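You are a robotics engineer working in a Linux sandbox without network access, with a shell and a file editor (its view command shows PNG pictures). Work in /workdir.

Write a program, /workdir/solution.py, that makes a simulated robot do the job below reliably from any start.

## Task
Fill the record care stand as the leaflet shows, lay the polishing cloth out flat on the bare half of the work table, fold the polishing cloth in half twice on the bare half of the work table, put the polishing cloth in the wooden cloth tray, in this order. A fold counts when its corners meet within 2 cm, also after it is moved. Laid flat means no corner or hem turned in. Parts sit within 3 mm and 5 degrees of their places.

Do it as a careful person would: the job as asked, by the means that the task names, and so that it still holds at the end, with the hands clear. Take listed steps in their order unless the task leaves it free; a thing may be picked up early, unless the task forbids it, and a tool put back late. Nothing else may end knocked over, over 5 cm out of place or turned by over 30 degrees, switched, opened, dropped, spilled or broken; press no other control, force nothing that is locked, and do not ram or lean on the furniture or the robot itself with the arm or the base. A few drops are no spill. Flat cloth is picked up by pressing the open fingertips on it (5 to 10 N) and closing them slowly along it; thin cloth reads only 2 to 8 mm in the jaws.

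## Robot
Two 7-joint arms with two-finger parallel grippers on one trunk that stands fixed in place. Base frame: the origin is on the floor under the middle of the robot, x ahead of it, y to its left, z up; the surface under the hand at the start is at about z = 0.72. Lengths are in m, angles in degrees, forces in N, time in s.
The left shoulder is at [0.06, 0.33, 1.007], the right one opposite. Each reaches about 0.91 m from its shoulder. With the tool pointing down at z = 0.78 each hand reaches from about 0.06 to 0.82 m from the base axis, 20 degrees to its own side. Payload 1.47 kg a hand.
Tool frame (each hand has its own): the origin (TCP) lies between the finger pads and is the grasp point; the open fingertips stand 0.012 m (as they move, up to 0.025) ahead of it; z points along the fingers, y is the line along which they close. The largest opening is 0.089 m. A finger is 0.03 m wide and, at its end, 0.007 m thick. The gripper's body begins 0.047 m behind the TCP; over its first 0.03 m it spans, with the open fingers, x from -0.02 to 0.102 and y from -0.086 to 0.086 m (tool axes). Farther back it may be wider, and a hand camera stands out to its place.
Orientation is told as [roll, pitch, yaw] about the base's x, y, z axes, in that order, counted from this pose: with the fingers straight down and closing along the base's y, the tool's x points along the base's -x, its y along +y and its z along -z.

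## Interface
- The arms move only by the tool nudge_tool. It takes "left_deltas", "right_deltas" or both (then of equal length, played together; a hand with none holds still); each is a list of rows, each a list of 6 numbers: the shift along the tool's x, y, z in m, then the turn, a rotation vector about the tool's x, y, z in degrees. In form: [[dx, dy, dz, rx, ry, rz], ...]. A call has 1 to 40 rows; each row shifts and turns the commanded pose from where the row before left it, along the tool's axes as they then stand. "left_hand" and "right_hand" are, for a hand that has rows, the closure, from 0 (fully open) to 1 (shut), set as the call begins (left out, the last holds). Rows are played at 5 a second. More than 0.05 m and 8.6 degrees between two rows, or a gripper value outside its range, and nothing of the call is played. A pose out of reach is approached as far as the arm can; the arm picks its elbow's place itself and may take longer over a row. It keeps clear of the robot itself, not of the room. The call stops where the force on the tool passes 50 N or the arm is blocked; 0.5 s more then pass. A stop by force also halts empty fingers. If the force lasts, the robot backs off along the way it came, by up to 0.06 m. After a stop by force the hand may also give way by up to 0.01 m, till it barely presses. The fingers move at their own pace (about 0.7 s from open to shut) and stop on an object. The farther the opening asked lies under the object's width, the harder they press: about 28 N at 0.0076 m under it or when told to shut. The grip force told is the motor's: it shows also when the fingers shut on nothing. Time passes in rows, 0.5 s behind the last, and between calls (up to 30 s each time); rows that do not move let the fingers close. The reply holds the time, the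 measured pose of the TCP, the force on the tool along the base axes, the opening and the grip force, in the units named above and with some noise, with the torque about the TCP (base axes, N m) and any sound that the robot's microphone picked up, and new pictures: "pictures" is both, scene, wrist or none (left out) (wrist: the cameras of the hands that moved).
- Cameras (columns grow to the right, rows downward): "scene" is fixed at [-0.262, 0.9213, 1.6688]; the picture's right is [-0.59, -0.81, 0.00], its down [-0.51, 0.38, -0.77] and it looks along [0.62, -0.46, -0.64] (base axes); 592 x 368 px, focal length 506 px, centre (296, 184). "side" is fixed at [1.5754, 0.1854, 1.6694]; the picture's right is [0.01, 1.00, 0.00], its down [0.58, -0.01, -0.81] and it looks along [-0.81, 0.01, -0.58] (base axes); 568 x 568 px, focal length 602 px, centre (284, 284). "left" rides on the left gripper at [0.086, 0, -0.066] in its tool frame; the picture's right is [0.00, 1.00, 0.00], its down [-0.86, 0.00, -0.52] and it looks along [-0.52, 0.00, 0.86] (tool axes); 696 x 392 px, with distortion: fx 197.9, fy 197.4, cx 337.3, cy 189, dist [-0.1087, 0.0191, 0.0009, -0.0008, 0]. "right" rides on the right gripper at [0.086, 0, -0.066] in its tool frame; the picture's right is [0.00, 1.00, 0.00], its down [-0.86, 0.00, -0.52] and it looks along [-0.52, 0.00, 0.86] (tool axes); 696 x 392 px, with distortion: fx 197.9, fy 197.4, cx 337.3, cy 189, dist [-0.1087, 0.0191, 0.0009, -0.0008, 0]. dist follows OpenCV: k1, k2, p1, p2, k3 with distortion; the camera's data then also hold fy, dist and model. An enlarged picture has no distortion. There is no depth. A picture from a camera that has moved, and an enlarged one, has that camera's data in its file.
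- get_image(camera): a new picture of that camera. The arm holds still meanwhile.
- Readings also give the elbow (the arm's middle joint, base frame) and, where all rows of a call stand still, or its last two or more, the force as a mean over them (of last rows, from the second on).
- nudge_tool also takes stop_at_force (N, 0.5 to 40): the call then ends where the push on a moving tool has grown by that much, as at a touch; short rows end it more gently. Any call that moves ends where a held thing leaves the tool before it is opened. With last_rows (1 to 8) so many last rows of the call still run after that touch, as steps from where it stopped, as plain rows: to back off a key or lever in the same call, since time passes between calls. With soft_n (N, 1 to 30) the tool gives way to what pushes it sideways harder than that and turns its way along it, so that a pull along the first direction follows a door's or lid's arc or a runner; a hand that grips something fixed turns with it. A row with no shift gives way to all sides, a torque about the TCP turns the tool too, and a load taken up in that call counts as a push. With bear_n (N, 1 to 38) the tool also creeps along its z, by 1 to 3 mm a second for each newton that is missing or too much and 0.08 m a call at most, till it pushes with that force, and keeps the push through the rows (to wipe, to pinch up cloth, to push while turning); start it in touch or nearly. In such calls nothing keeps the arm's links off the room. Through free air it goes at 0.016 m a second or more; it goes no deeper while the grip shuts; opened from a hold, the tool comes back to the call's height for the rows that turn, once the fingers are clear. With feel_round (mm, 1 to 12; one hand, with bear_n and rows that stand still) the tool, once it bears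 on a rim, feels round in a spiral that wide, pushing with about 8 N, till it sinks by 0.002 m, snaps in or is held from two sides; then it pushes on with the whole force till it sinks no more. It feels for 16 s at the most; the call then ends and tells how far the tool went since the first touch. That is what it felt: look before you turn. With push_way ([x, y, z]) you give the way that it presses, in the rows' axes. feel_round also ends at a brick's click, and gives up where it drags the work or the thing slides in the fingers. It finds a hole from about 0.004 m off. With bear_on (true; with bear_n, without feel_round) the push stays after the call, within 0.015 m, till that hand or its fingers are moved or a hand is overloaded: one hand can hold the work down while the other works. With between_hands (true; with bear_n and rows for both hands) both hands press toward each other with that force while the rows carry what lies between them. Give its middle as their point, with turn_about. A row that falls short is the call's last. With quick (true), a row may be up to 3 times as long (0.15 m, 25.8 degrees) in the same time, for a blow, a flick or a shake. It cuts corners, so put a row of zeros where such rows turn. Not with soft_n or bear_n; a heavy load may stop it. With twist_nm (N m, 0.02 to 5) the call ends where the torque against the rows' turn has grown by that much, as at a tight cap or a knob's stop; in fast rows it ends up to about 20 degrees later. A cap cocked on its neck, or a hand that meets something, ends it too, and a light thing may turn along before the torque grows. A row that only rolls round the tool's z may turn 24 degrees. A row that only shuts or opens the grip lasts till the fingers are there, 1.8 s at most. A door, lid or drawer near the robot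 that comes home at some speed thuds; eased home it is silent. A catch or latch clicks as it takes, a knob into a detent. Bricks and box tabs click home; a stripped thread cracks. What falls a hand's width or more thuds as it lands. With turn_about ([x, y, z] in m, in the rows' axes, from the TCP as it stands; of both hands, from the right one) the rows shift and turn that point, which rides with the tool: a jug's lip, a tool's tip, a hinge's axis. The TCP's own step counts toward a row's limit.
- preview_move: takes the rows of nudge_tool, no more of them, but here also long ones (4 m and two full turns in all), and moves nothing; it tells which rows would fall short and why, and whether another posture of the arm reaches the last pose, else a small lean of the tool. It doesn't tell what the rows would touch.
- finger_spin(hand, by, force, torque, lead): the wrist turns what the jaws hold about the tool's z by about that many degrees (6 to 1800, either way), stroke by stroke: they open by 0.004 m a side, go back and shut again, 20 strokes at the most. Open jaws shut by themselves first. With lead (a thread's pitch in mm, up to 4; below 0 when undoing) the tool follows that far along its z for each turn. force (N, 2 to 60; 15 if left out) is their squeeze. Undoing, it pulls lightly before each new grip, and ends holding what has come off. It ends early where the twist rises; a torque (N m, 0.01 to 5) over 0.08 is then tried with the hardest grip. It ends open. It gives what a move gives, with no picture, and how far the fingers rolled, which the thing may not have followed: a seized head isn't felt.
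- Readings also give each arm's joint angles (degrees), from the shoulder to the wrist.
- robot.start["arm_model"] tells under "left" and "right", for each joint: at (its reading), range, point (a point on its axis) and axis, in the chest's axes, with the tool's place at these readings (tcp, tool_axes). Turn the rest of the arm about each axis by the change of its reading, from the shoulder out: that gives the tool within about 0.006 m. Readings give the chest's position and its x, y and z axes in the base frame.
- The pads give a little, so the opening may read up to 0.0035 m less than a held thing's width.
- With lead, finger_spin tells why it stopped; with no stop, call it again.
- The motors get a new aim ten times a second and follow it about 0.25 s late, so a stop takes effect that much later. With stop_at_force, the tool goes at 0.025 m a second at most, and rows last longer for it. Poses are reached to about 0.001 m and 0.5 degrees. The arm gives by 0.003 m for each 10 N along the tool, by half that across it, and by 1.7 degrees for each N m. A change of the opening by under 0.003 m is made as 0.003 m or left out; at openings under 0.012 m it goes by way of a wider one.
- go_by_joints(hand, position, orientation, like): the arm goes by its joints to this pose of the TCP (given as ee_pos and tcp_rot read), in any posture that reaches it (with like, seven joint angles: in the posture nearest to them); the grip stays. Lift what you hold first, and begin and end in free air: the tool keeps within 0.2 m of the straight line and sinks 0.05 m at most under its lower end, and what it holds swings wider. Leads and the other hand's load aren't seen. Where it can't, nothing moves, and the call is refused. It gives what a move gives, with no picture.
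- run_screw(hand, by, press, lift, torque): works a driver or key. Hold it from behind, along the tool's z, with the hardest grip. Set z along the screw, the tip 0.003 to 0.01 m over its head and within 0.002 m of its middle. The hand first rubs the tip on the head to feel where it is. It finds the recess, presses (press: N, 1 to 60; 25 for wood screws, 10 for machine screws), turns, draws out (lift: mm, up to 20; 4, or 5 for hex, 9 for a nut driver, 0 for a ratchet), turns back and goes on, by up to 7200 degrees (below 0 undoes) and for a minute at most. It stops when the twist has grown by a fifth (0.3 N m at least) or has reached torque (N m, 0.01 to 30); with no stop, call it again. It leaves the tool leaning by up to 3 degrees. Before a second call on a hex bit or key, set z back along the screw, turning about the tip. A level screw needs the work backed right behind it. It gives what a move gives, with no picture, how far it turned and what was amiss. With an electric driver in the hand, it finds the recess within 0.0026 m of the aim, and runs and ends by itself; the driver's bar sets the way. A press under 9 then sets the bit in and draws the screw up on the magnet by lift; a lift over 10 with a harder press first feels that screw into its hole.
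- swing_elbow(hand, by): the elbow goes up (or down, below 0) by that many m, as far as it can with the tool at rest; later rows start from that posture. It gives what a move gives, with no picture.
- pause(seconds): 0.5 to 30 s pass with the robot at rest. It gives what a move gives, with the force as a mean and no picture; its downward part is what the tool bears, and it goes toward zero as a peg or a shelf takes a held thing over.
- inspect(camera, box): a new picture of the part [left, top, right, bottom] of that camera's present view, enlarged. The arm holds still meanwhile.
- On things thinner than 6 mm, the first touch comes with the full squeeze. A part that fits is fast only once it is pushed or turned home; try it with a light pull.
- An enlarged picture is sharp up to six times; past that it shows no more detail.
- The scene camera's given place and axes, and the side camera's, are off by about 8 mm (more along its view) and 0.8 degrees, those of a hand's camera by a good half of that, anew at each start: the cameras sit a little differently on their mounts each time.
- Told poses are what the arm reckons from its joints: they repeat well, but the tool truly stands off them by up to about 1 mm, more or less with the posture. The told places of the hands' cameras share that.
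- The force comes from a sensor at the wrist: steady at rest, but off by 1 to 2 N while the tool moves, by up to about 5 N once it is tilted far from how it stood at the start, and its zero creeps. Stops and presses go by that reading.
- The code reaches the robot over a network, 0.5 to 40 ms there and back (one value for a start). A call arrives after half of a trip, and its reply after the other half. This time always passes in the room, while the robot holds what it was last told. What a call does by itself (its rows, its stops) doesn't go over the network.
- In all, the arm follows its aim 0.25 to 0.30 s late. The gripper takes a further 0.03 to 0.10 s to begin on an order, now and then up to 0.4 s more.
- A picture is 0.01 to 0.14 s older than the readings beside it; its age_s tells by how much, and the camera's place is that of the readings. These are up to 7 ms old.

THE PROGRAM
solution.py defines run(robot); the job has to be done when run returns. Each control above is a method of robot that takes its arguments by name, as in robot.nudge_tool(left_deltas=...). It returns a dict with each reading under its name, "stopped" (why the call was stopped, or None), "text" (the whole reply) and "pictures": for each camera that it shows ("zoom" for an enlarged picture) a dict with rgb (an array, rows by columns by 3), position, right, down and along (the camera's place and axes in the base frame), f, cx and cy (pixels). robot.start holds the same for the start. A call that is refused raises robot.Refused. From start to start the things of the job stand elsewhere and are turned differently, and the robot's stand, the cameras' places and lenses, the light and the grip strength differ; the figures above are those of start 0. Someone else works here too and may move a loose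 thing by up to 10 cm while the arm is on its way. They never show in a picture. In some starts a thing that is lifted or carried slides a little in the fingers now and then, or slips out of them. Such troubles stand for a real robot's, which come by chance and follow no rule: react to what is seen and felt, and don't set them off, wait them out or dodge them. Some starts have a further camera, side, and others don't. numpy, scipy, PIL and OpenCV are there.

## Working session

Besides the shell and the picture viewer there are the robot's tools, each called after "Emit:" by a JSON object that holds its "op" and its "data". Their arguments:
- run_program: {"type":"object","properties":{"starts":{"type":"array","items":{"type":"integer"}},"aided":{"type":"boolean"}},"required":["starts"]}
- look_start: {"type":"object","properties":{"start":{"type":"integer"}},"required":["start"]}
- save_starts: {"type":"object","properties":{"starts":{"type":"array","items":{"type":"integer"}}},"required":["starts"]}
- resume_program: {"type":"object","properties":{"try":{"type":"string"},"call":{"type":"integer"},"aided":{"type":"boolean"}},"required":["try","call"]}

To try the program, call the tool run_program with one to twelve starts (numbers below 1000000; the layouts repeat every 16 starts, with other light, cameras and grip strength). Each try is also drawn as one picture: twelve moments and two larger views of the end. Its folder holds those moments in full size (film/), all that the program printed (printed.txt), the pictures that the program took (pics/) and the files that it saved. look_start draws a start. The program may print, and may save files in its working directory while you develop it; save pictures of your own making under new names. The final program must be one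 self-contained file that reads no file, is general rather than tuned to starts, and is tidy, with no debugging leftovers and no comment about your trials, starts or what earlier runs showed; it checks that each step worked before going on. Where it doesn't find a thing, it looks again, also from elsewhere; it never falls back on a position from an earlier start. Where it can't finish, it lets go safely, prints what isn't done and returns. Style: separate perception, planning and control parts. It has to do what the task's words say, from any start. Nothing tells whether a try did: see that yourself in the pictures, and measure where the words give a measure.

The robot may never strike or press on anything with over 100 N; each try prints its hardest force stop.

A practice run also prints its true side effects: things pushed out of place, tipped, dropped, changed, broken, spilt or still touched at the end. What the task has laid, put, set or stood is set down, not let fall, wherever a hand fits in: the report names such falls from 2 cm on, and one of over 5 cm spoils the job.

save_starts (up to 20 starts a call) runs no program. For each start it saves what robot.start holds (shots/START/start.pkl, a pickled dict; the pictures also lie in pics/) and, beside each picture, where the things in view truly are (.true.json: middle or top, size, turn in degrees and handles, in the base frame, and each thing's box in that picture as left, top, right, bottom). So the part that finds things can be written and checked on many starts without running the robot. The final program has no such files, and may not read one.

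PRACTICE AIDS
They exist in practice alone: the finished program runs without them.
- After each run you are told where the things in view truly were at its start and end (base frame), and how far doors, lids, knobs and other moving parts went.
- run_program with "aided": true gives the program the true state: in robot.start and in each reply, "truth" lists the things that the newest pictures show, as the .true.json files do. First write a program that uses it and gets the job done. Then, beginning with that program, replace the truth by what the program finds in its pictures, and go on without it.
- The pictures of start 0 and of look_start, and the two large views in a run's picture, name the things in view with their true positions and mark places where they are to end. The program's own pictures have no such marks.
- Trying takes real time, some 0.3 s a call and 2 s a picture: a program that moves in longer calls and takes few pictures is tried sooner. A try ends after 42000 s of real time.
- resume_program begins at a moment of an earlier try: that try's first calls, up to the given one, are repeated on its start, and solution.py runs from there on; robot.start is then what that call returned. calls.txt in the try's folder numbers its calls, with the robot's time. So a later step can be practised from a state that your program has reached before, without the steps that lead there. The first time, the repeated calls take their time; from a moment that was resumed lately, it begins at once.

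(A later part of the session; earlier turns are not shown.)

```bash
cd /workdir && ls src && wc -l src/*.py && cat src/i_cloth.py
```

```text
a_head.py
b_geometry.py
b_things.py
c_edges.py
d_cloth.py
e_plan.py
f_cloth.py
g_control.py
h_stand.py
i_cloth.py
z_run.py
   14 src/a_head.py
  204 src/b_geometry.py
  121 src/b_things.py
  334 src/c_edges.py
  116 src/d_cloth.py
  128 src/e_plan.py
  130 src/f_cloth.py
  104 src/g_control.py
  300 src/h_stand.py
  336 src/i_cloth.py
    5 src/z_run.py
 1792 total
# ======================================================================================
# The job, steps 2 to 4: the cloth
# ======================================================================================

RESTING = {"left": Pose([0.34, 0.58, 1.05], tool_axes(0, 0, 80)), "right": Pose([0.36, -0.36, 1.05], tool_axes(0, 0, -50))}
BENCH_LOOKS = (([0.07, 0.0, 0.42], 0), ([0.20, 0.10, 0.33], 25), ([0.03, 0.14, 0.44], 10))
BOTH = ("left", "right")


class Bench:
    """The bare strip of table between the board and the tray, and the hands' moves over it. Places are given
    in its frame: from the middle of its near edge, x into the table, y to the left, z up from the top."""

    def __init__(self, rig, board):
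        self.rig = rig
        self.board = board
        self.frame = Pose(at_height(board.world([-0.2, -0.33, 0]), TABLE_Z), board.axes)
        self.tray = None
        self.width = 0.0
        self.holding = set()
        self.free_torques = {}

    def survey(self):
        """Finds the table's edge and the tray, and centres the frame between the tray and the board."""
        for eye, yaw in BENCH_LOOKS:
            self.bring_camera(eye, [0.12, 0, 0], yaw)
            view = self.rig.look("left", self.frame.world([[x, y, 0] for x in (-0.08, 0.3) for y in (-0.5, 0.25)]))
            edge = find_table_edge(view, self.board)
            self.tray = edge and find_tray(view, edge)
            if self.tray:
                right, left = edge.local(self.tray.skin(0.05))[:, 1].max(), edge.local(self.board.skin(0.05))[:, 1].min()
                self.frame, self.width = edge.carrying(Pose([0, (left + right) / 2, 0])), left - right
                return
        raise Unfinished("the table's edge and the wooden cloth tray weren't found")

    def tray_lane(self):
        """The tray's middle, with x pointing from the bare strip into the tray."""
        tray = self.frame.relative(self.tray)
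        return Pose(tray.at, about_up(wrapped(heading(tray.axes[:, 0]), 90) - 90))

    # ---- looking ----

    def bring_camera(self, eye, target, yaw):
        pose = look_pose("left", self.frame.world(eye), self.frame.world(target), heading(self.frame.axes[:, 0]) + yaw)
        self.travel({"left": pose}, 0.16, {"left": 0.0})

    def view(self, look=0):
        eye, yaw = BENCH_LOOKS[look]
        self.bring_camera(eye, [0.2, 0, 0], yaw)
        return self.rig.look("left", self.frame.world([[x, y, 0] for x in (-0.03, 0.38) for y in (-0.27, 0.27)]))

    # ---- moving ----

    def move(self, paths, *pace, **options):
        stopped = self.rig.move(paths, *pace, **options)
        if stopped:
            raise Setback(stopped)

    def tip(self, side):
        return self.frame.local(fingertips(self.rig.pose(side), self.rig.gap(side)))

    def travel(self, goals, height, gaps=None):
        """Takes hands to their goals, with the TCP at least so high over the table on the way."""
        paths = {}
        for side, goal in goals.items():
            ends = [within_reach(side, Pose(at_height(pose.at, max(pose.at[2], TABLE_Z + height)), pose.axes))
                    for pose in (self.rig.pose(side), goal)]
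            paths[side] = [ends[0], *between(side, *ends), goal]
        longest = max(map(len, paths.values()))
        self.move({side: [path[round(k * (len(path) - 1) / (longest - 1))] for k in range(longest)] for side, path in paths.items()},
                  0.22, gaps, 1)

    def rest(self, *sides):
        self.travel({side: RESTING[side] for side in sides}, 0.2)

    def lead(self, tracks, speed, stance=None, tilts=None, way=AHEAD, **options):
        """Leads the fingertips of each hand along its track, upright or in a stance.
        tilts are, for each point of the tracks, how far the hand leans along way, ahead of its fingertips."""
        paths, hinge = {}, self.frame.axes @ np.cross(UP, way)
        for side, track in tracks.items():
            pose, paths[side] = self.rig.pose(side), []
            for point, tilt in zip(self.frame.world(track), np.zeros(len(track)) if tilts is None else tilts):
                axes = upright(side, pose, point) if stance is None else self.frame.axes @ stance.axes(side)
                paths[side].append(tip_pose(side, point, turned(np.radians(tilt) * hinge) @ axes))
        return self.rig.move(paths, speed, **options)

    def hover(self, poses, gap, clear=0.004):
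        """Brings the fingertips down to just over each hand's pose."""
        over = {side: pose.shifted(UP * 0.035) for side, pose in poses.items()}
        if len(poses) == 2:
            room = max(0.26 - apart(*(pose.at for pose in poses.values())), 0) / 2 * self.frame.axes[:, 1]
            over = {side: pose.shifted(SIDES[side] * room) for side, pose in over.items()}
        self.travel(over, 0.09, dict.fromkeys(poses, gap))
        self.move({side: [pose.shifted(UP * 0.03), pose.shifted(UP * clear)] for side, pose in poses.items()}, 0.07, rest=2)
        self.free_torques = {side: self.rig.torque(side) for side in poses}

    def touch(self, poses, gap, force, clear=0.004):
        """Brings the fingertips down at each hand's pose till they bear on the cloth."""
        self.hover(poses, gap, clear)
        self.bear(list(poses), force)

    def bear(self, sides, force):
        for _ in range(4):
            self.rig.hold(sides, 2, bear_n=force)
            if all(self.rig.force(side)[2] > 0.5 * force for side in sides):
                return
        raise Setback("the fingertips don't bear on the cloth")

    def imbalance(self, side):
        """The torque by which one fingertip bears more than the other."""
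        return (self.rig.torque(side) - self.free_torques[side])[0]

    def level(self, sides, force, gap=None):
        """Rolls hands that bear on the cloth so that both fingertips press alike, while the fingers go to the opening gap."""
        rows = {side: [[0.0, 0.0, 0.0, float(np.clip(3.0 * self.imbalance(side), -0.7, 0.7)), 0.0, 0.0], [0.0] * 6, [0.0] * 6] for side in sides}
        self.rig.play(rows, None if gap is None else dict.fromkeys(sides, gap), bear_n=force)

    def bear_evenly(self, sides, force):
        self.bear(sides, force)
        for _ in range(3):
            if max(abs(self.imbalance(side)) / self.rig.gap(side) for side in sides) < 0.15 * force:
                break
            self.level(sides, force)

    def pinch(self, poses, opening, force=PINCH_FORCE, clear=0.004, first=None):
        """Presses the open fingertips on the cloth and shuts them along it. One hand may go first to raise a ridge."""
        sides, gaps = list(poses), [*np.arange(opening - 0.008, 0.02, -0.008), 0.0]
        self.hover(poses, opening, clear)
        self.holding.update(sides)
        if first:
            self.bear_evenly([first], force)
            self.level([first], force, gaps[0])
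        self.bear_evenly(sides, force)
        for gap in gaps:
            self.level(sides, force, gap)
        if min(self.rig.gap(side) for side in sides) < 0.0013:
            raise Setback("the fingers have shut on nothing")

    def open(self, sides, gap):
        self.rig.hold(sides, 2, gap)
        self.holding.difference_update(sides)

    def let_go(self, sides, gap=0.04, sweep=(0, 0, 0)):
        """Opens the fingers where they are, sweeps them aside and lifts them out of the cloth."""
        self.open(sides, gap)
        paths = {}
        for side in sides:
            pose = self.rig.pose(side)
            tip = fingertips(pose) + self.frame.axes @ sweep
            paths[side] = [tip_pose(side, tip, pose.axes), tip_pose(side, tip + UP * 0.06, upright(side, pose, tip))]
        self.move(paths, 0.1, rest=0)

    def put_down(self):
        """Brings whatever the hands hold low over the strip, and lets go of it there."""
        if self.holding:
            middle = np.mean([self.tip(side) for side in self.holding], axis=0)
            track = np.array([at_height(middle, max(middle[2], 0.06)), [0.27, 0, 0.06], [0.27, 0, 0.025]])
            self.lead({side: track + (self.tip(side) - middle) * LEFTWARD for side in self.holding}, 0.12, rest=1)
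            self.let_go(list(self.holding))

    def press(self, points):
        """Presses each hand's shut fingers on the cloth at its point."""
        self.touch({side: tip_pose(side, self.frame.world(point), self.frame.axes @ WIDE.axes(side)) for side, point in points.items()},
                   0.0, 4)

    def shift_cloth(self, start, goal):
        """Presses the left hand's open fingers on the cloth and slides and turns it from one pose to another."""
        turn = wrapped(heading(goal.axes[:, 0]) - heading(start.axes[:, 0]))
        shift = self.frame.world(goal.at) - self.frame.world(start.at)
        pose = pinch_pose("left", self.frame.world(start.at), heading(self.frame.carrying(start).axes[:, 1]), 0.08, 110 - turn / 2)
        if pose is None:
            raise Setback("the cloth is out of reach")
        self.touch({"left": pose}, 0.08, 5)
        pose = self.rig.pose("left")
        self.rig.move({"left": [Pose(pose.at + shift, about_up(turn) @ pose.axes)]}, 0.07, rest=1, bear_n=5)
        self.move({"left": [within_reach("left", self.rig.pose("left").shifted(UP * 0.05))]}, 0.15, rest=0)

    def slide(self, shifts):
        """Slides the hands that press on the cloth, each by its shift, and lifts them off."""
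        ends = {side: fingertips(self.rig.pose(side)) + self.frame.axes @ shift for side, shift in shifts.items()}
        self.rig.move({side: [tip_pose(side, end, self.rig.pose(side).axes)] for side, end in ends.items()}, 0.07, rest=1, bear_n=4)
        self.move({side: [within_reach(side, self.rig.pose(side).shifted(UP * 0.05))] for side in shifts}, 0.15, rest=0)


class ClothWork:
    """Lays the cloth flat, folds it twice and puts it in the tray."""

    def __init__(self, rig, bench):
        self.rig = rig
        self.bench = bench

    def observe(self, looks=(0,), height=0.0015):
        if "right" not in self.bench.holding:
            self.bench.rest("right")
        return Outline([self.bench.view(look) for look in looks], self.bench.frame, height)

    def carry(self, tracks, speed, *posture, **options):
        """Leads the hands that hold the cloth, and makes sure that they still do."""
        stopped = self.bench.lead(tracks, speed, *posture, **options)
        if stopped:
            raise Setback(stopped)

    def carry_both(self, track, span, speed, *posture):
        """Leads both hands along a track, so far apart along the bench's y."""
        self.carry({side: np.array(track) + [0, sign * span / 2, 0] for side, sign in SIDES.items()}, speed, *posture)

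    def span(self):
        return apart(self.bench.tip("left"), self.bench.tip("right"))

    def midway(self):
        return (self.bench.tip("left") + self.bench.tip("right")) / 2

    # ---- laying flat ----

    def draw_out(self, outline):
        """Lifts a heap by a corner and lays it out toward the tray in a long shape. The right hand keeps hold."""
        bench = self.bench
        pinches = [spike_pinch("right", bench.frame, point + 0.025 * inward, heading(inward) + 90, 0.03)
                   for point, inward, _ in outline.spikes() if point[0] > 0.01]
        pinches = [pose for pose in pinches if pose is not None]
        if not pinches:
            raise Setback("no corner of the cloth is within reach")
        bench.rest("left")
        bench.pinch({"right": pinches[0]}, 0.03, clear=0.007)
        self.carry({"right": [bench.tip("right") + UP * 0.1, [0.14, 0.06, 0.40], [0.14, 0.08, 0.40], [0.14, 0.02, 0.34],
                              [0.15, -0.2, 0.1], [0.15, -0.31, 0.05]]}, 0.17)

    def spread_from_held(self):
        """Takes a second point of the outline with the left hand, stretches the cloth and combs it over the table's edge."""
        bench, held = self.bench, self.bench.tip("right")
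        spike = side_spike(self.observe(), held)
        pose = spike and spike_pinch("left", bench.frame, spike[0] + 0.028 * unit(spike[1] + unit(at_height(held - spike[0], 0))),
                                     heading(held - spike[0]), 0.04)
        if pose is None:
            raise Setback("the cloth shows no second place to take it by")
        bench.pinch({"left": pose}, 0.04, clear=0.005)
        self.carry({side: [at_height(bench.tip(side), 0.08)] for side in BOTH}, 0.15)
        self.carry_both([[0.08, 0, 0.33]], self.span() - 0.01, 0.17)
        bench.lead({side: [[0.08, sign * 0.17, 0.33]] for side, sign in SIDES.items()}, 0.05, rest=0, stop_at_force=2.5)
        self.carry_both([[-0.05, 0, 0.33], [-0.05, 0, 0.2], [0.04, 0, 0.08], [0.14, 0, 0.04], [0.29, 0, 0.03], [0.3, 0, 0.015]],
                        self.span() - 0.006, 0.17)
        bench.let_go(BOTH)

    def lay_by_far_hem(self, pinches):
        """Lifts the cloth by its far hem and combs it over the table's edge, which opens the near hem."""
        self.bench.pinch(pinches, CREASE_OPENING)
        self.carry_both([self.midway() + [-0.01, 0, 0.05], [0.05, 0, 0.25], [-0.05, 0, 0.26], [-0.05, 0, 0.15], [0.04, 0, 0.06],
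                         [0.26, 0, 0.025], [0.27, 0, 0.015]], self.span() - 0.002, 0.15, WIDE)
        self.bench.let_go(BOTH)

    def lay_by_near_hem(self, pinches):
        """Lifts the cloth by its near hem and lays it down toward the robot till that hem hangs over the table's edge.
        One hand after the other lets go and presses on the far part, and then both draw the hem back over the edge."""
        bench = self.bench
        bench.pinch(pinches, CREASE_OPENING)
        span = self.span() - 0.002
        self.carry_both([self.midway() + [0.01, 0, 0.05], [0.2, 0, 0.2], [0.28, 0, 0.25], [0.315, 0, 0.25]], span, 0.15, WIDE)
        self.carry_both([[0.31, 0, 0.232], [0.27, 0, 0.222], [0.23, 0, 0.207], [0.19, 0, 0.18], [0.08, 0, 0.06], [0.03, 0, 0.028],
                         [-0.012, 0, 0.022], [-0.014, 0, 0.008]], span, 0.12, WIDE)
        for side, sign in SIDES.items():
            bench.let_go([side], 0.03, [-0.012, 0, 0])
            bench.press({side: [0.15, sign * 0.13, 0]})
        bench.slide(dict.fromkeys(BOTH, AHEAD * 0.11))

    def pull_in(self, outline):
        """Slides cloth that hangs over the table's edge onto the table."""
        self.bench.press({"left": outline.centre + AHEAD * 0.04})
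        self.bench.slide({"left": np.array([np.clip(0.33 - outline.points[:, 0].max(), 0.02, 0.08), -outline.centre[1], 0])})

    def lay_flat(self):
        """Works on the cloth till it lies flat, and returns its pose."""
        last = None
        for _ in range(self.rounds):
            try:
                outline = self.observe()
                square = fit_oblong(outline, (CLOTH_SIDE, CLOTH_SIDE))
                self.report(outline, square)
                near, far = (hem_pinches(self.bench.frame, outline, facing) for facing in (180, 0))
                if outline.points[:, 0].min() < 0.001 and last != "in":
                    last = "in"
                    self.pull_in(outline)
                elif is_flat(outline, square):
                    return square
                elif near:
                    last = "near"
                    self.lay_by_near_hem(near)
                elif far:
                    last = "far"
                    self.lay_by_far_hem(far)
                else:
                    last = "out"
                    self.draw_out(self.observe((0, 1)))
                    self.spread_from_held()
            except Setback:
                self.bench.put_down()
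        raise Unfinished("the polishing cloth doesn't lie flat")

    # ---- folding ----

    def fold(self, middle, width, stance, force, first=None):
        """Lifts the cloth by its middle line, so that it hangs in half, and combs it over the table's edge as it lays it down."""
        bench = self.bench
        pinches = paired_pinches(bench.frame, middle, width, stance)
        if not pinches:
            raise Setback("the cloth's middle line is out of reach")
        bench.pinch(pinches, CREASE_OPENING, force, first=first)
        self.peek('pinched')
        span, lane = self.span() - 0.001, self.midway() * LEFTWARD + stance.rise * UP
        self.carry_both([self.midway() + UP * 0.06, self.midway() + UP * 0.16, lane + [-0.04, 0, 0.16]], span, 0.15, stance)
        self.peek('hang')
        self.carry_both(lane + [[-0.04, 0, 0.06], [0.0, 0, 0.03], [0.05, 0, 0.012], [0.16, 0, 0.005]], span, 0.12, stance)
        self.peek('laid')
        bench.open(BOTH, 0.018)
        if True:
            self.carry_both(lane + [[0.165, 0, 0.014], [0.183, 0, 0.012], [0.191, 0, 0.0015]], span, 0.06, stance)
        self.carry({side: [bench.tip(side) + UP * 0.05, at_height(bench.tip(side) * AHEAD + lane + sign * 0.14 * LEFTWARD, 0.11)]
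                    for side, sign in SIDES.items()}, 0.15, stance)

    def put_away(self, packet):
        """Takes the folded cloth by its last crease, which its x points to, and draws it over the rim into the tray."""
        bench, tray = self.bench, self.bench.tray_lane()
        way = packet.axes[:, 0]
        pose = pinch_pose("right", bench.frame.world(packet.world([HALF / 2 - 0.012, 0, 0])), heading(bench.frame.axes @ way), 0.05, 30)
        if pose is None:
            raise Setback("the folded cloth is out of reach")
        bench.rest("left")
        bench.touch({"right": pose}, 0.05, 4, 0.01)
        bench.holding.add("right")
        self.rig.hold(["right"], 3, 0.0, bear_n=4)
        self.peek('pinched')
        rim, end = -TRAY_ROOM / 2, HALF - TRAY_ROOM / 2 + 0.012
        self.carry({"right": [bench.tip("right") + 0.015 * way + UP * 0.03, *tray.world([[rim - 0.015, 0, 0.06], [rim + 0.03, 0, 0.06]])]}, 0.08)
        self.peek('rim')
        self.carry({"right": tray.world([[0, 0, 0.035], [end, 0, 0.02], [end + 0.003, 0, 0.012]])}, 0.08)
        self.peek('in')
        bench.let_go(["right"], 0.024)
```

```bash
cd /workdir && cat xf.py && cat xq.py && cat xp.py && cat e1.py && cat src/z_run.py && cat build.py && cat dbg.py
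```

```text
def fold2(self, middle, width, stance, opening, flatten=True):
    global CREASE_OPENING
    bench = self.bench; CREASE_OPENING = opening
    bench.pinch(paired_pinches(bench.frame, middle, width, stance), opening)
    jaws(self.rig, 'pinched', ['left'])
    span, rise = self.span() - 0.001, stance.rise * UP
    y = self.midway() * LEFTWARD
    self.carry_both([self.midway() + UP * 0.06, self.midway() + UP * 0.165, y + [-0.04, 0, 0.165]], span, 0.15, stance)
    self.peek('hang')
    self.carry_both(y + rise + [[-0.04, 0, 0.06], [0.0, 0, 0.03], [0.05, 0, 0.012], [0.16, 0, 0.005]], span, 0.12, stance)
    self.peek('laid')
    bench.open(BOTH, 0.018)
    ridge = opening / 2
    if flatten:
        self.carry_both(y + rise + [[0.165, 0, 0.6 * ridge], [0.169 + 0.6 * ridge, 0, 0.5 * ridge], [0.173 + 0.8 * ridge, 0, 0.0015]], span, 0.06, stance)
        self.peek('swept')
    self.carry_both([self.midway() + UP * 0.06], span, 0.15, stance)
    self.carry_both([self.midway() + UP * 0.06], 0.28, 0.2, stance)
def true_strip():
    k = tc(); a, b = (k[0] + k[3]) / 2, (k[1] + k[2]) / 2; ax = about_up(heading(b - a))
    return Pose(at_height((a + b) / 2 - ax[:, 1] * HALF / 2, 0), ax)
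def ft(rig, tag):
    out = {}
    for s in BOTH:
        ax = rig.pose(s).axes; t = np.array(rig.readings[s + '_wrist_torque']) @ ax; out[s] = t
        log('  FT', tag, s, 'F', rig.force(s) @ ax, 'T(mNm)', t * 1000, 'roll %.2f' % np.degrees(np.arcsin(ax[2, 1])), 'gap %.1f' % (rig.gap(s) * 1000))
    return out
_lv = Bench.level
def _lv2(self, sides, *a, **k):
    _lv(self, sides, *a, **k); log('  LEVEL', *['%s %.0f gap %.1f' % (s[0], self.imbalance(s) * 1000, self.rig.gap(s) * 1000) for s in sides])
Bench.level = _lv2
def _pk2(self, name):
    if name == 'pinched': jaws(self.rig, name, ['left'])
    else:
        self.rig.look('scene', _BENCH[0].frame.world([[0, 0, 0], [.3, .1, .1]])); k = tc(); log('  MEET %.0f' % (1000 * np.linalg.norm(k[:, None] - k, axis=2).max()), 'reach', [np.linalg.norm(k - self.bench.tip(s), axis=1) * 1000 for s in self.bench.holding])
ClothWork.peek = _pk2
def true_strip0():
    k = tc(); a, b = (k[0] + k[3]) / 2, (k[1] + k[2]) / 2; ax = about_up(heading(b - a) - 90)
    return Pose(at_height((a + b) / 2, 0), ax)
def fold_one(self, hem, inset, off=0.0, opening=0.046, turn=170, force=20):
    bench = self.bench
    pose = pinch_pose("left", bench.frame.world(hem.world([inset, off, 0])), heading(bench.frame.carrying(hem).axes[:, 1]), opening, turn)
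    bench.pinch({"left": pose}, opening, force); self.peek('pinched')
    self.carry({"left": [bench.tip("left") + UP * 0.16]}, 0.12); self.peek('up')
    self.carry({"left": [[0.06, -0.03, 0.16], [-0.04, -0.03, 0.16]]}, 0.15, WIDE); self.peek('hang')
    self.carry({"left": [[-0.04, -0.03, 0.06], [0.0, -0.03, 0.03], [0.05, -0.03, 0.012], [0.17, -0.03, 0.005]]}, 0.12, WIDE); self.peek('laid')
    bench.let_go(["left"], 0.018)
def lens(rig, tag):
    rig.look('scene', _BENCH[0].frame.world([[0, 0, 0], [.3, .1, .1]])); k = _BENCH[0].frame.local(np.array(_TRUTH['polishing cloth']['own_corners'])) * 1000
    t = [_BENCH[0].tip(s) * 1000 for s in BOTH]
    log('  LEN', tag, 'top %.0f bot %.0f' % (k[1, 0] - k[0, 0], k[2, 0] - k[3, 0]), 'mid %.0f %.0f' % ((k[1, 0] + k[0, 0]) / 2, (k[2, 0] + k[3, 0]) / 2), 'tips', t[0], t[1], 'gaps %.1f %.1f' % tuple(rig.gap(s) * 1000 for s in BOTH), 'imb %.0f %.0f' % tuple(_BENCH[0].imbalance(s) * 1000 for s in BOTH))
Bench.level = _lv
def trial(c, off, force, last, steps=(0.038, 0.03, 0.022), opening=0.046):
    b, rig = c.bench, c.rig
    poses = paired_pinches(b.frame, true_strip().carrying(Pose([off, 0, 0])), HALF, CLOSE)
    b.move({s: [p.shifted(UP * 0.03), p.shifted(UP * 0.004)] for s, p in poses.items()}, 0.07, dict.fromkeys(BOTH, opening))
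    b.free_torques = {s: rig.torque(s) for s in BOTH}; lens(rig, 'hover'); b.holding.update(BOTH)
    b.bear_evenly(BOTH, force); lens(rig, 'bear')
    for g in steps: b.level(BOTH, force, g); lens(rig, g)
    if last < force: b.level(BOTH, last); lens(rig, 'ease')
    jaws(rig, 'before', ['left'])
    b.level(BOTH, last, 0.0); lens(rig, 'shut'); jaws(rig, 'shut', ['left'])
    if rig.gap('left') < 0.0029:
        for g in (0.03, 0.022, 0.014, 0): b.level(BOTH, force, g); lens(rig, g)
        jaws(rig, 'again', ['left'])
    c.carry_both([c.midway() + UP * 0.06, c.midway() + UP * 0.16], c.span() - 0.001, 0.15, CLOSE); c.peek('hang'); lens(rig, 'hang'); jaws(rig, 'hang', ['left'])
def trial2(c, off, force, opening, step=0.01, first=None):
    global CREASE_OPENING
    b, rig = c.bench, c.rig; CREASE_OPENING = opening
    poses = paired_pinches(b.frame, true_strip().carrying(Pose([off, 0, 0])), HALF, CLOSE)
    b.move({s: [p.shifted(UP * 0.03), p.shifted(UP * 0.004)] for s, p in poses.items()}, 0.07, dict.fromkeys(BOTH, opening))
    b.free_torques = {s: rig.torque(s) for s in BOTH}; b.holding.update(BOTH)
    b.bear_evenly(BOTH, force); lens(rig, 'bear')
    for i, g in enumerate(np.arange(opening - step, 0.015, -step)):
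        b.level(BOTH, force, g)
        if i % 2: lens(rig, round(g, 3)); jaws(rig, 'g%.0f' % (g * 1000), ['left'])
    b.level(BOTH, force, 0.0); lens(rig, 'shut'); jaws(rig, 'shut', ['left'])
    lay(c, opening / 2)
def lay(c, ridge):
    b, rig = c.bench, c.rig
    span, lane = c.span() - 0.001, c.midway() * LEFTWARD
    c.carry_both([c.midway() + UP * 0.06, c.midway() + UP * 0.16, lane + [-0.04, 0, 0.16]], span, 0.15, CLOSE)
    c.peek('hang'); lens(rig, 'hang'); jaws(rig, 'hang', ['left'])
    c.carry_both(lane + [[-0.04, 0, 0.06], [0.0, 0, 0.03], [0.05, 0, 0.012], [0.16, 0, 0.005]], span, 0.12, CLOSE); c.peek('laid')
    b.open(BOTH, 0.018)
    c.carry_both(lane + [[0.165, 0, 0.6 * ridge], [0.169 + 0.6 * ridge, 0, 0.5 * ridge], [0.173 + 0.8 * ridge, 0, 0.0015]], span, 0.06, CLOSE)
    c.carry_both([c.midway() + UP * 0.1], span, 0.15, CLOSE); c.peek('end'); jaws(rig, 'end', ['left'])
def trial3(c, off, lifts, opening, force, finish=True):
    global CREASE_OPENING
    b, rig = c.bench, c.rig; m = true_strip().carrying(Pose([off, 0, 0]))
    CREASE_OPENING = opening; pl = paired_pinches(b.frame, m, HALF, CLOSE)['left']
    CREASE_OPENING = 0.046; pr = paired_pinches(b.frame, m, HALF, CLOSE)['right']
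    b.move({'left': [pl.shifted(UP * 0.035), pl.shifted(UP * 0.02)], 'right': [pr.shifted(UP * 0.03), pr.shifted(UP * 0.004)]}, 0.07, {'left': 0.085, 'right': 0.046})
    b.free_torques = {s: rig.torque(s) for s in BOTH}; b.holding.update(BOTH); R, L = ['right'], ['left']
    b.bear_evenly(R, 10)
    for g in (0.04, 0.032, 0.022, 0): b.level(R, 10, g)
    lens(rig, 'right'); jaws(rig, 'right', L); at = b.tip('right') * AHEAD + b.frame.local(pr.at) * LEFTWARD
    for h in lifts:
        c.carry({'right': [at + UP * h]}, 0.06, CLOSE); lens(rig, h); jaws(rig, 'h%.0f' % (h * 1000), L)
    if not finish: return
    b.move({'left': [pl.shifted(UP * 0.003 + (b.frame.world(at) - pr.at) * AHEAD)]}, 0.06, {'left': opening}); b.free_torques['left'] = rig.torque('left')
    b.bear_evenly(L, force); lens(rig, 'bear'); jaws(rig, 'bear', L)
    for i, g in enumerate(np.arange(opening - 0.01, 0.015, -0.01)):
        b.level(L, force, g)
        if i == 1: lens(rig, round(g, 3)); jaws(rig, 'g%.0f' % (g * 1000), L)
    b.level(L, force, 0.0); lens(rig, 'shut'); jaws(rig, 'shut', L)
    span, lane = c.span() - 0.001, c.midway() * LEFTWARD
    def go(track, speed): c.carry({s: np.array(track) + [0, k * span / 2, 0.0165 * (s == 'right')] for s, k in SIDES.items()}, speed, CLOSE)
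    mid = at_height(c.midway(), 0)
    go([mid + UP * 0.06, mid + UP * 0.15, lane + [-0.04, 0, 0.15]], 0.15)
    c.peek('hang'); lens(rig, 'hang'); jaws(rig, 'hang', L)
    go(lane + [[-0.04, 0, 0.05], [0.0, 0, 0.025], [0.05, 0, 0.008], [0.15, 0, 0.004]], 0.12); c.peek('laid')
    b.open(BOTH, 0.018)
    c.carry_both([c.midway() + UP * 0.1], span, 0.15, CLOSE); c.peek('end'); jaws(rig, 'end', L)
# ---- cloth experiment helpers (dev only) ----
def dev_bench(rig, fresh=True):
    f = '/workdir/cache/bench%d.pkl' % START
    if fresh:
        rig.move({"right": [RESTING['right']]})
        rig.take_posture("left", *PARKED["left"])
        sw = StandWork(rig); sw.search = lambda *a: True; sw.find_stand()
        b = Bench(rig, sw.board); b.survey()
        _pk.dump((b.board.at, b.board.axes, b.frame.at, b.frame.axes, b.tray.at, b.tray.axes, b.width, rig.cameras['left'].mount, rig.cameras['left'].gains), open(f, 'wb'))
        t = _TRUTH.get('wooden cloth tray') or _TRUTH.get('tray')
        log('bench', (b.frame.at - b.board.at) * 1000, round(heading(b.frame.axes[:, 0]), 2), 'w %.3f' % b.width, 'tray', t and ((b.tray.at - (t.get('top') or t['centre'])) * 1000, b.tray.yaw - t['yaw'] - 90))
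    else:
        d = _pk.load(open(f, 'rb')); b = Bench(rig, Body(BOARD, d[0], d[1])); b.frame = Pose(d[2], d[3]); b.tray = Body(TRAY, d[4], d[5]); b.width = d[6]
        rig.cameras['left'].mount, rig.cameras['left'].gains = d[7:9]
    _BENCH[0] = b
    return b
_BENCH = [None]
def tc():
    c = _TRUTH.get('polishing cloth')
    if not c: return None
    k = _BENCH[0].frame.local(np.array(c['own_corners']))
    log('  TRUE', (k * 1000).round().astype(int).tolist(), 'open', c['lies_open'], 'top %.0f' % (c['top_z'] * 1000 - 720), 'sides', np.linalg.norm(k - np.roll(k, 1, 0), axis=1) * 1000)
    return k
def planpic(view, o, name, polys=(), dots=()):
    im = o.plan.of(view, view.rgb)[..., ::-1].astype(np.uint8)[::-1, ::-1].copy(); n = len(im) - 1
    U = lambda p: tuple(n - int(round(x)) for x in ((np.asarray(p) - o.middle - o.plan.cells[0, 0]) / o.plan.step)[1::-1])
    for p in o.points[::4]: cv2.circle(im, U(p), 0, (255, 0, 255), -1)
    for poly in polys: cv2.polylines(im, [np.array([U(p) for p in poly])], True, (0, 0, 255), 1)
    for p in dots: cv2.drawMarker(im, U(p), (255, 255, 0), cv2.MARKER_CROSS, 9)
    k = tc()
    for i, p in enumerate([] if k is None else k): cv2.circle(im, U(p), 3, (255, 0, 0), 1); cv2.putText(im, str(i), (U(p)[0] + 4, U(p)[1] - 4), 0, .45, (255, 0, 0), 1)
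    cv2.imwrite('s%03d_%s.png' % (_N[0], name), im[170:-180, 120:-120])
_VIEW = [None]
_oi = Outline.__init__
def _oi2(self, views, *a, **k): _oi(self, views, *a, **k); self.view = views[0]
Outline.__init__ = _oi2
def _report(self, o, sq):
    cs = sq.world(CORNERS * HALF); sg = side_gaps(o, sq, (CLOTH_SIDE,) * 2) * 1000
    log('  SEEN area %.2f' % (o.area / CLOTH_SIDE ** 2), 'sq', sq.at[:2] * 1000, '%.1f' % heading(sq.axes[:, 0]), 'sides', sg.min(1), sg.max(1), 'corners', o.gap(cs) * 1000, 'hems', [bool(open_hem(o, e)) for e in (180, 0)], 'flat', is_flat(o, sq))
    planpic(o.view, o, 'state', [cs])
ClothWork.report = _report
_ss = side_spike
def side_spike(o, held):
    r = _ss(o, held); log('  spikes', [((p[:2] * 1000).round(), round(a), round(apart(p, held) * 1000)) for p, d, a in o.spikes()], r and r[0] * 1000)
    planpic(o.view, o, 'kite', dots=[r[0]] if r else []); return r

def state(c, size, name, height=0.004):
    o = c.observe(height=height); f = fit_oblong(o, size); sg = side_gaps(o, f, size) * 1000
    log('  SEEN', name, 'area %.2f' % (o.area / CLOTH_SIDE ** 2), f.at[:2] * 1000, '%.1f' % heading(f.axes[:, 0]), 'sides', sg.min(1), sg.max(1))
    planpic(o.view, o, name, [f.world(CORNERS * [*size, 0] / 2)]); k = _BENCH[0].frame.local(np.array(_TRUTH['polishing cloth']['own_corners'])); log('  MEET %.0f' % (1000 * np.linalg.norm(k[:, None] - k, axis=2).max())); return f
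def peek(rig, name):
    b = _BENCH[0]; snap(rig, 'side' if 'side' in rig.lenses else 'scene', b.frame.world([[x, y, z] for x in (0.05, 0.3) for y in (-0.13, 0.13) for z in (0, .17)]), name)
    k = tc(); log('  MEET %.0f' % (1000 * np.linalg.norm(k[:, None] - k, axis=2).max()), 'reach', [np.linalg.norm(k - b.tip(s), axis=1) * 1000 for s in b.holding])
ClothWork.peek = lambda self, name: peek(self.rig, name)
def jaws(rig, name, sides=BOTH):
    for s in sides: snap(rig, s, rig.pose(s).world([[x, y, z] for x in (0, 0.03) for y in (-0.05, 0.05) for z in (-0.015, 0.07)]), name + '_' + s)
    tc()
def zoomat(rig, cam, p, half, name):
    b = _BENCH[0]; snap(rig, cam, b.frame.world(np.array(p) + half * np.array([[x, y, z] for x in (-1, 1) for y in (-1, 1) for z in (0, .5)])), name)
def closeup(rig, side, p, yaw, name, half=0.035, back=0.12, h=0.12):
    b = _BENCH[0]; eye = b.frame.world(np.array(p) - back * about_up(yaw)[:, 0] + UP * h); ax = tool_axes(0, -25, heading(b.frame.axes[:, 0]) + yaw)
    b.travel({side: within_reach(side, Pose(eye - ax @ HAND_CAMERA.at, ax))}, 0.06, {side: 0.0}); zoomat(rig, side, p, half, name)
# ---- experiment helpers (dev only) ----
import os as _os, pickle as _pk, re as _re
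START = int(_re.search(r'start(\d+)', _os.getcwd()).group(1))
_init = Rig.__init__
def _init2(self, robot):
    f = '/workdir/cache/lens%d.pkl' % START
    if 'scene' in robot.start.get('pictures', {}) and 'left' in robot.start['pictures']:
        _pk.dump(robot.start['pictures'], open(f, 'wb'))
    else:
        robot.start['pictures'] = _pk.load(open(f, 'rb')) if _os.path.exists(f) else _pk.load(open('/workdir/shots/%d/start.pkl' % START, 'rb'))['pictures']
    _init(self, robot)
    _RIG[0] = self
    t = robot.start.get('truth')
    if t: _TRUTH.update({x['name']: x for x in (t['things'] if isinstance(t, dict) else t)})
Rig.__init__ = _init2
def true_corners():
    c = _TRUTH['polishing cloth']; k = np.array(c['own_corners'])
    0 and log('  TRUE corners', (k * 1000).round().astype(int).tolist(), 'open', c['lies_open'], 'top', c['top_z'], 'sides', np.linalg.norm(k - np.roll(k, 1, 0), axis=1) * 1000)
    return k
def snap(rig, cam, pts, name):
    v = rig.look(cam, pts); im = v.rgb[..., ::-1].astype(np.uint8).copy()
    if 'polishing cloth' in _TRUTH:
        for i, u in enumerate(v.project(true_corners())):
            u = tuple(int(x) for x in np.clip(u, -999, 9999)); cv2.circle(im, u, 3, (0, 0, 255), 1); cv2.putText(im, str(i), (u[0] + 4, u[1] - 4), 0, .4, (255, 0, 0), 1)
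    cv2.imwrite('s%03d_%s.png' % (_N[0], name), im); return v
def P(x, y, z, roll=0, pitch=0, yaw=0): return Pose([x, y, z], tool_axes(roll, pitch, yaw))
def overhead(rig, c, name, side='left', h=0.36, half=0.19):
    c = at_height(c, TABLE_Z); goal = look_pose(side, c + [-0.12, 0, h], c, 40); now = rig.pose(side)
    up = Pose(at_height(now.at, max(now.at[2], 0.9)), now.axes)
    rig.move({side: [up, *between(side, up, goal)]}); return snap(rig, side, around(c, half), name)
def xpose(s, x, y, z, pitch=0, yaw=90):
    return within_reach(s, Pose([x, y, max(z, 0.745)], turned([0, np.radians(pitch), 0]) @ tool_axes(0, 0, yaw * SIDES[s])))
def pinch(rig, goals, gap=0.055, bear=7):
    S = list(goals)
    up = {s: Pose(at_height(rig.pose(s).at, max(rig.pose(s).at[2], 0.82)), rig.pose(s).axes) for s in S}
    rig.move({s: [up[s], Pose(at_height(g.at, 0.82), g.axes), Pose(at_height(g.at, 0.76), g.axes)] for s, g in goals.items()}, gaps=dict.fromkeys(S, gap), rest=0)
    rig.move({s: [Pose(at_height(g.at, 0.7425), g.axes)] for s, g in goals.items()}, 0.05, rest=1)
    rig.hold(S, 2, bear_n=bear); rig.hold(S, 2, 0.0, bear_n=bear)
    if max(rig.gap(s) for s in S) > 0.003: rig.hold(S, 2, 0.0, bear_n=3)
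def park_right(rig): 
    now = rig.pose('right'); rig.move({'right': [Pose(at_height(now.at, max(now.at[2], 0.85)), now.axes), P(0.42, -0.25, 0.95, yaw=-70)]})
def touch(rig, goals, gap=0.02, bear=5):
    S = list(goals)
    up = {s: Pose(at_height(rig.pose(s).at, max(rig.pose(s).at[2], 0.80)), rig.pose(s).axes) for s in S}
    rig.move({s: [up[s], Pose(at_height(g.at, 0.80), g.axes), Pose(at_height(g.at, 0.765), g.axes)] for s, g in goals.items()}, gaps=dict.fromkeys(S, gap), rest=0)
    rig.move({s: [Pose(at_height(g.at, 0.7212 + fingertip_reach(gap)), g.axes)] for s, g in goals.items()}, 0.05, rest=1)
    rig.hold(S, 2, bear_n=bear)
def shift(rig, sides, d, speed=0.06, **k):
    return rig.move({s: [rig.pose(s).shifted(np.array(d))] for s in sides}, speed, **k)
def sidepose(s, q, theta=42, psi=0):
    axes = turned([np.radians(-SIDES[s] * theta), 0, 0]) @ tool_axes(0, 0, -SIDES[s] * psi)
    return Pose(np.array(q) - 0.024 * axes[:, 2], axes)
def side_posture(rig, s, pose):
    rpy = Rotation.from_matrix(pose.axes @ FINGERS_DOWN).as_euler('xyz', degrees=True)
    rig.call('go_by_joints', hand=s, position=[float(x) for x in pose.at], orientation=[float(x) for x in rpy], like=[0, 5, 0, 135, 50, 60, 130])
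    log(rig.readings[s + '_joint angles'])
def flat_axes(s, el, az, roll):
    k = SIDES[s]; return about_up(k * (90 - az)) @ turned([np.radians(-k * (90 - el)), 0, 0]) @ tool_axes(0, 0, 180 + k * roll)
def flatpose(s, q, el, az, roll, gap=0.0):
    """q: middle of the lower pad's tip line"""
    axes = flat_axes(s, el, az, roll); n = SIDES[s] * axes[:, 1]
    return Pose(np.array(q) + n * gap / 2 - fingertip_reach(gap) * axes[:, 2], axes)
def posture(rig, s, pose, like):
    rpy = Rotation.from_matrix(pose.axes @ FINGERS_DOWN).as_euler('xyz', degrees=True)
    rig.call('go_by_joints', hand=s, position=[float(x) for x in pose.at], orientation=[float(x) for x in rpy], like=like)
    log(rig.readings[s + '_joint angles'])
RUN = int(_re.search(r'runs/(\d+)', _os.getcwd()).group(1))
def run(robot):
    rig = Rig(robot); b = dev_bench(rig, False)
    c = ClothWork(rig, b)
    c.peek('start')
    trial3(c, *{76: (0, (0.01, 0.02), 0.058, 6)}[RUN])
def run(robot):
    rig = Rig(robot)
    rig.move({"right": [Pose(PARKED["right"][0], tool_axes(0, 0, PARKED["right"][1]))]})
    rig.take_posture("left", *PARKED["left"])
    StandWork(rig).fill()
import glob,sys
# build.py final | build.py [extra files...]
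parts=[open(f).read().strip('\n') for f in sorted(glob.glob('/workdir/src/*.py'))]
text='\n\n\n'.join(parts)+'\n'
if sys.argv[1:]!=['final']:
    for f in sys.argv[1:]: text+='\n\n'+open(f).read()
    text+=open('/workdir/dbg.py').read()
open('/workdir/solution.py','w').write(text); compile(text,'solution.py','exec'); print(len(text.splitlines()),'lines')


# ---- development logging (not part of the final file) ----
import time as _time, pickle as _pickle, traceback as _tb
np.set_printoptions(precision=1, suppress=True, linewidth=200)
_T0 = _time.time(); _LOG = []; _N = [0]; _RIG = [None]; _TRUTH = {}; _LAST = ['']
def log(*a):
    with open('log.txt', 'a') as f: print('%5.1f' % (_RIG[0].readings['time'] if _RIG[0] else 0), *a, file=f)
def _draw(view, bs, name):
    im = view.rgb[..., ::-1].astype(np.uint8).copy()
    for b in bs:
        m = EdgeMatches(view, b, [o for o in bs if o is not b], 0.001)
        for u, w in zip(view.project(b.world(m.points)), m.weights): cv2.circle(im, tuple(int(x) for x in np.round(u)), 1, (0, 255, 0) if w > .3 else (255, 0, 255), -1)
    cv2.imwrite('d%03d_%s.png' % (_N[0], name), im)
_call = Rig.call
def _logged(self, control, **a):
    _RIG[0] = self; r = _call(self, control, **a); _N[0] += 1
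    t = r.get('truth')
    if t: _TRUTH.update({x['name']: x for x in (t['things'] if isinstance(t, dict) else t)})
    if control == 'inspect':
        _pickle.dump((r['pictures']['zoom'], a['camera'], self.cameras[a['camera']].mount, self.cameras[a['camera']].gains, {s: (self.pose(s).at, self.pose(s).axes, self.gap(s)) for s in SIDES}, dict(_TRUTH)), open('v%03d.pkl' % _N[0], 'wb'))
        log('#%d look' % _N[0], a['camera'])
    else:
        sides = [s for s in SIDES if s + '_deltas' in a or a.get('hand') == s]
        log('#%d' % _N[0], control[:5], len(a.get('left_deltas') or a.get('right_deltas') or []), {k: (round(v, 2) if isinstance(v, float) else v) for k, v in a.items() if 'deltas' not in k and k != 'push_way'} or '',
            *['%s %s %s gap %.1f g%.0f F%s' % (s[0], self.pose(s).at * 1000, np.array(self.readings[s + '_tcp_rot']), self.gap(s) * 1000, self.readings[s + '_grip_force'], self.force(s)) for s in sides], ('STOP ' + r['stopped'][:60]) if r.get('stopped') else '')
        _LAST[0] = r.get('text', '')
        if 'feel_round' in a or 'sound' in r and r['sound']: log('   ', r['text'][:300].replace('\n', ' '), r.get('sound'))
    return r
Rig.call = _logged
_move = Rig.move
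def _moved(self, *a, **k):
    r = _move(self, *a, **k)
    if r and 'fell short' in r: log('   SHORT', _LAST[0][:260].replace('\n', ' '), self.readings['left_joint angles'], self.readings['right_joint angles'])
    return r
Rig.move = _moved
def _wrap(cls, name, after=None):
    f = getattr(cls, name)
    def g(self, *a, **k):
        name in ('recheck', 'search') or log('>', name, *[x.name for x in a if isinstance(x, Part)])
        try: r = f(self, *a, **k)
        except Setback as e: log('< SETBACK', name, e); raise
        if after: after(self, r, *a)
        return r
    setattr(cls, name, g)
def _err(name, body):
    t = _TRUTH.get(name)
    return (body.middle - t['centre']) * 1000 if t else None
def _after_stand(self, r):
    log('mount', self.rig.cameras['left'].mount * 1000, 'stand', _err('record care stand', self.stand), round(self.stand.yaw, 2))
_wrap(StandWork, 'find_stand', _after_stand)
for _n in ('find_part', 'pick', 'insert', 'put_in', 'back_off'): _wrap(StandWork, _n)
_wrap(StandWork, 'recheck', lambda self, r, part, body, *a: log('  recheck', None if r is None else ((r.at - body.at) * 1000, _err(part.name, r))))
_wrap(StandWork, 'search', lambda self, r, parts, views: log('  search', [p.name.split()[-1] + ':' + ('seated' if p in self.seated else str(_err(p.name, self.loose[p])) if p in self.loose else 'LOST') for p in parts]))
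_ns = StandWork.note_slide
def _note_slide(self, view):
    load = self.load; was = load.as_seen; e = self.seat(load.part).put(self.rig.pose(self.side).carrying(was)); seen, merit = self.seen_in_hand(view, e, self.things())
    _ns(self, view)
    log('  slide', 'TAKEN' if load.as_seen is not was else '', (seen.at - was.at) * 1000, was.turn_to(seen), 'ev0 %.2f unmoved %.2f fit %.2f' % (load.merit, evidence(view, e, self.things()), merit), 'stand ev %.2f' % evidence(view, fit(self.stand, view, [e, *self.other_parts()]), [e, *self.other_parts()]))
StandWork.note_slide = _note_slide
for _n in ('draw_out', 'spread_from_held', 'lay_by_near_hem', 'lay_by_far_hem', 'pull_in', 'fold', 'put_away'):
    if hasattr(ClothWork, _n): _wrap(ClothWork, _n)
_run = run
def run(robot):
    try: _run(robot)
    except Exception: log(_tb.format_exc()); print(_tb.format_exc()[-200:])
    log('done real %.0f' % (_time.time() - _T0))
```

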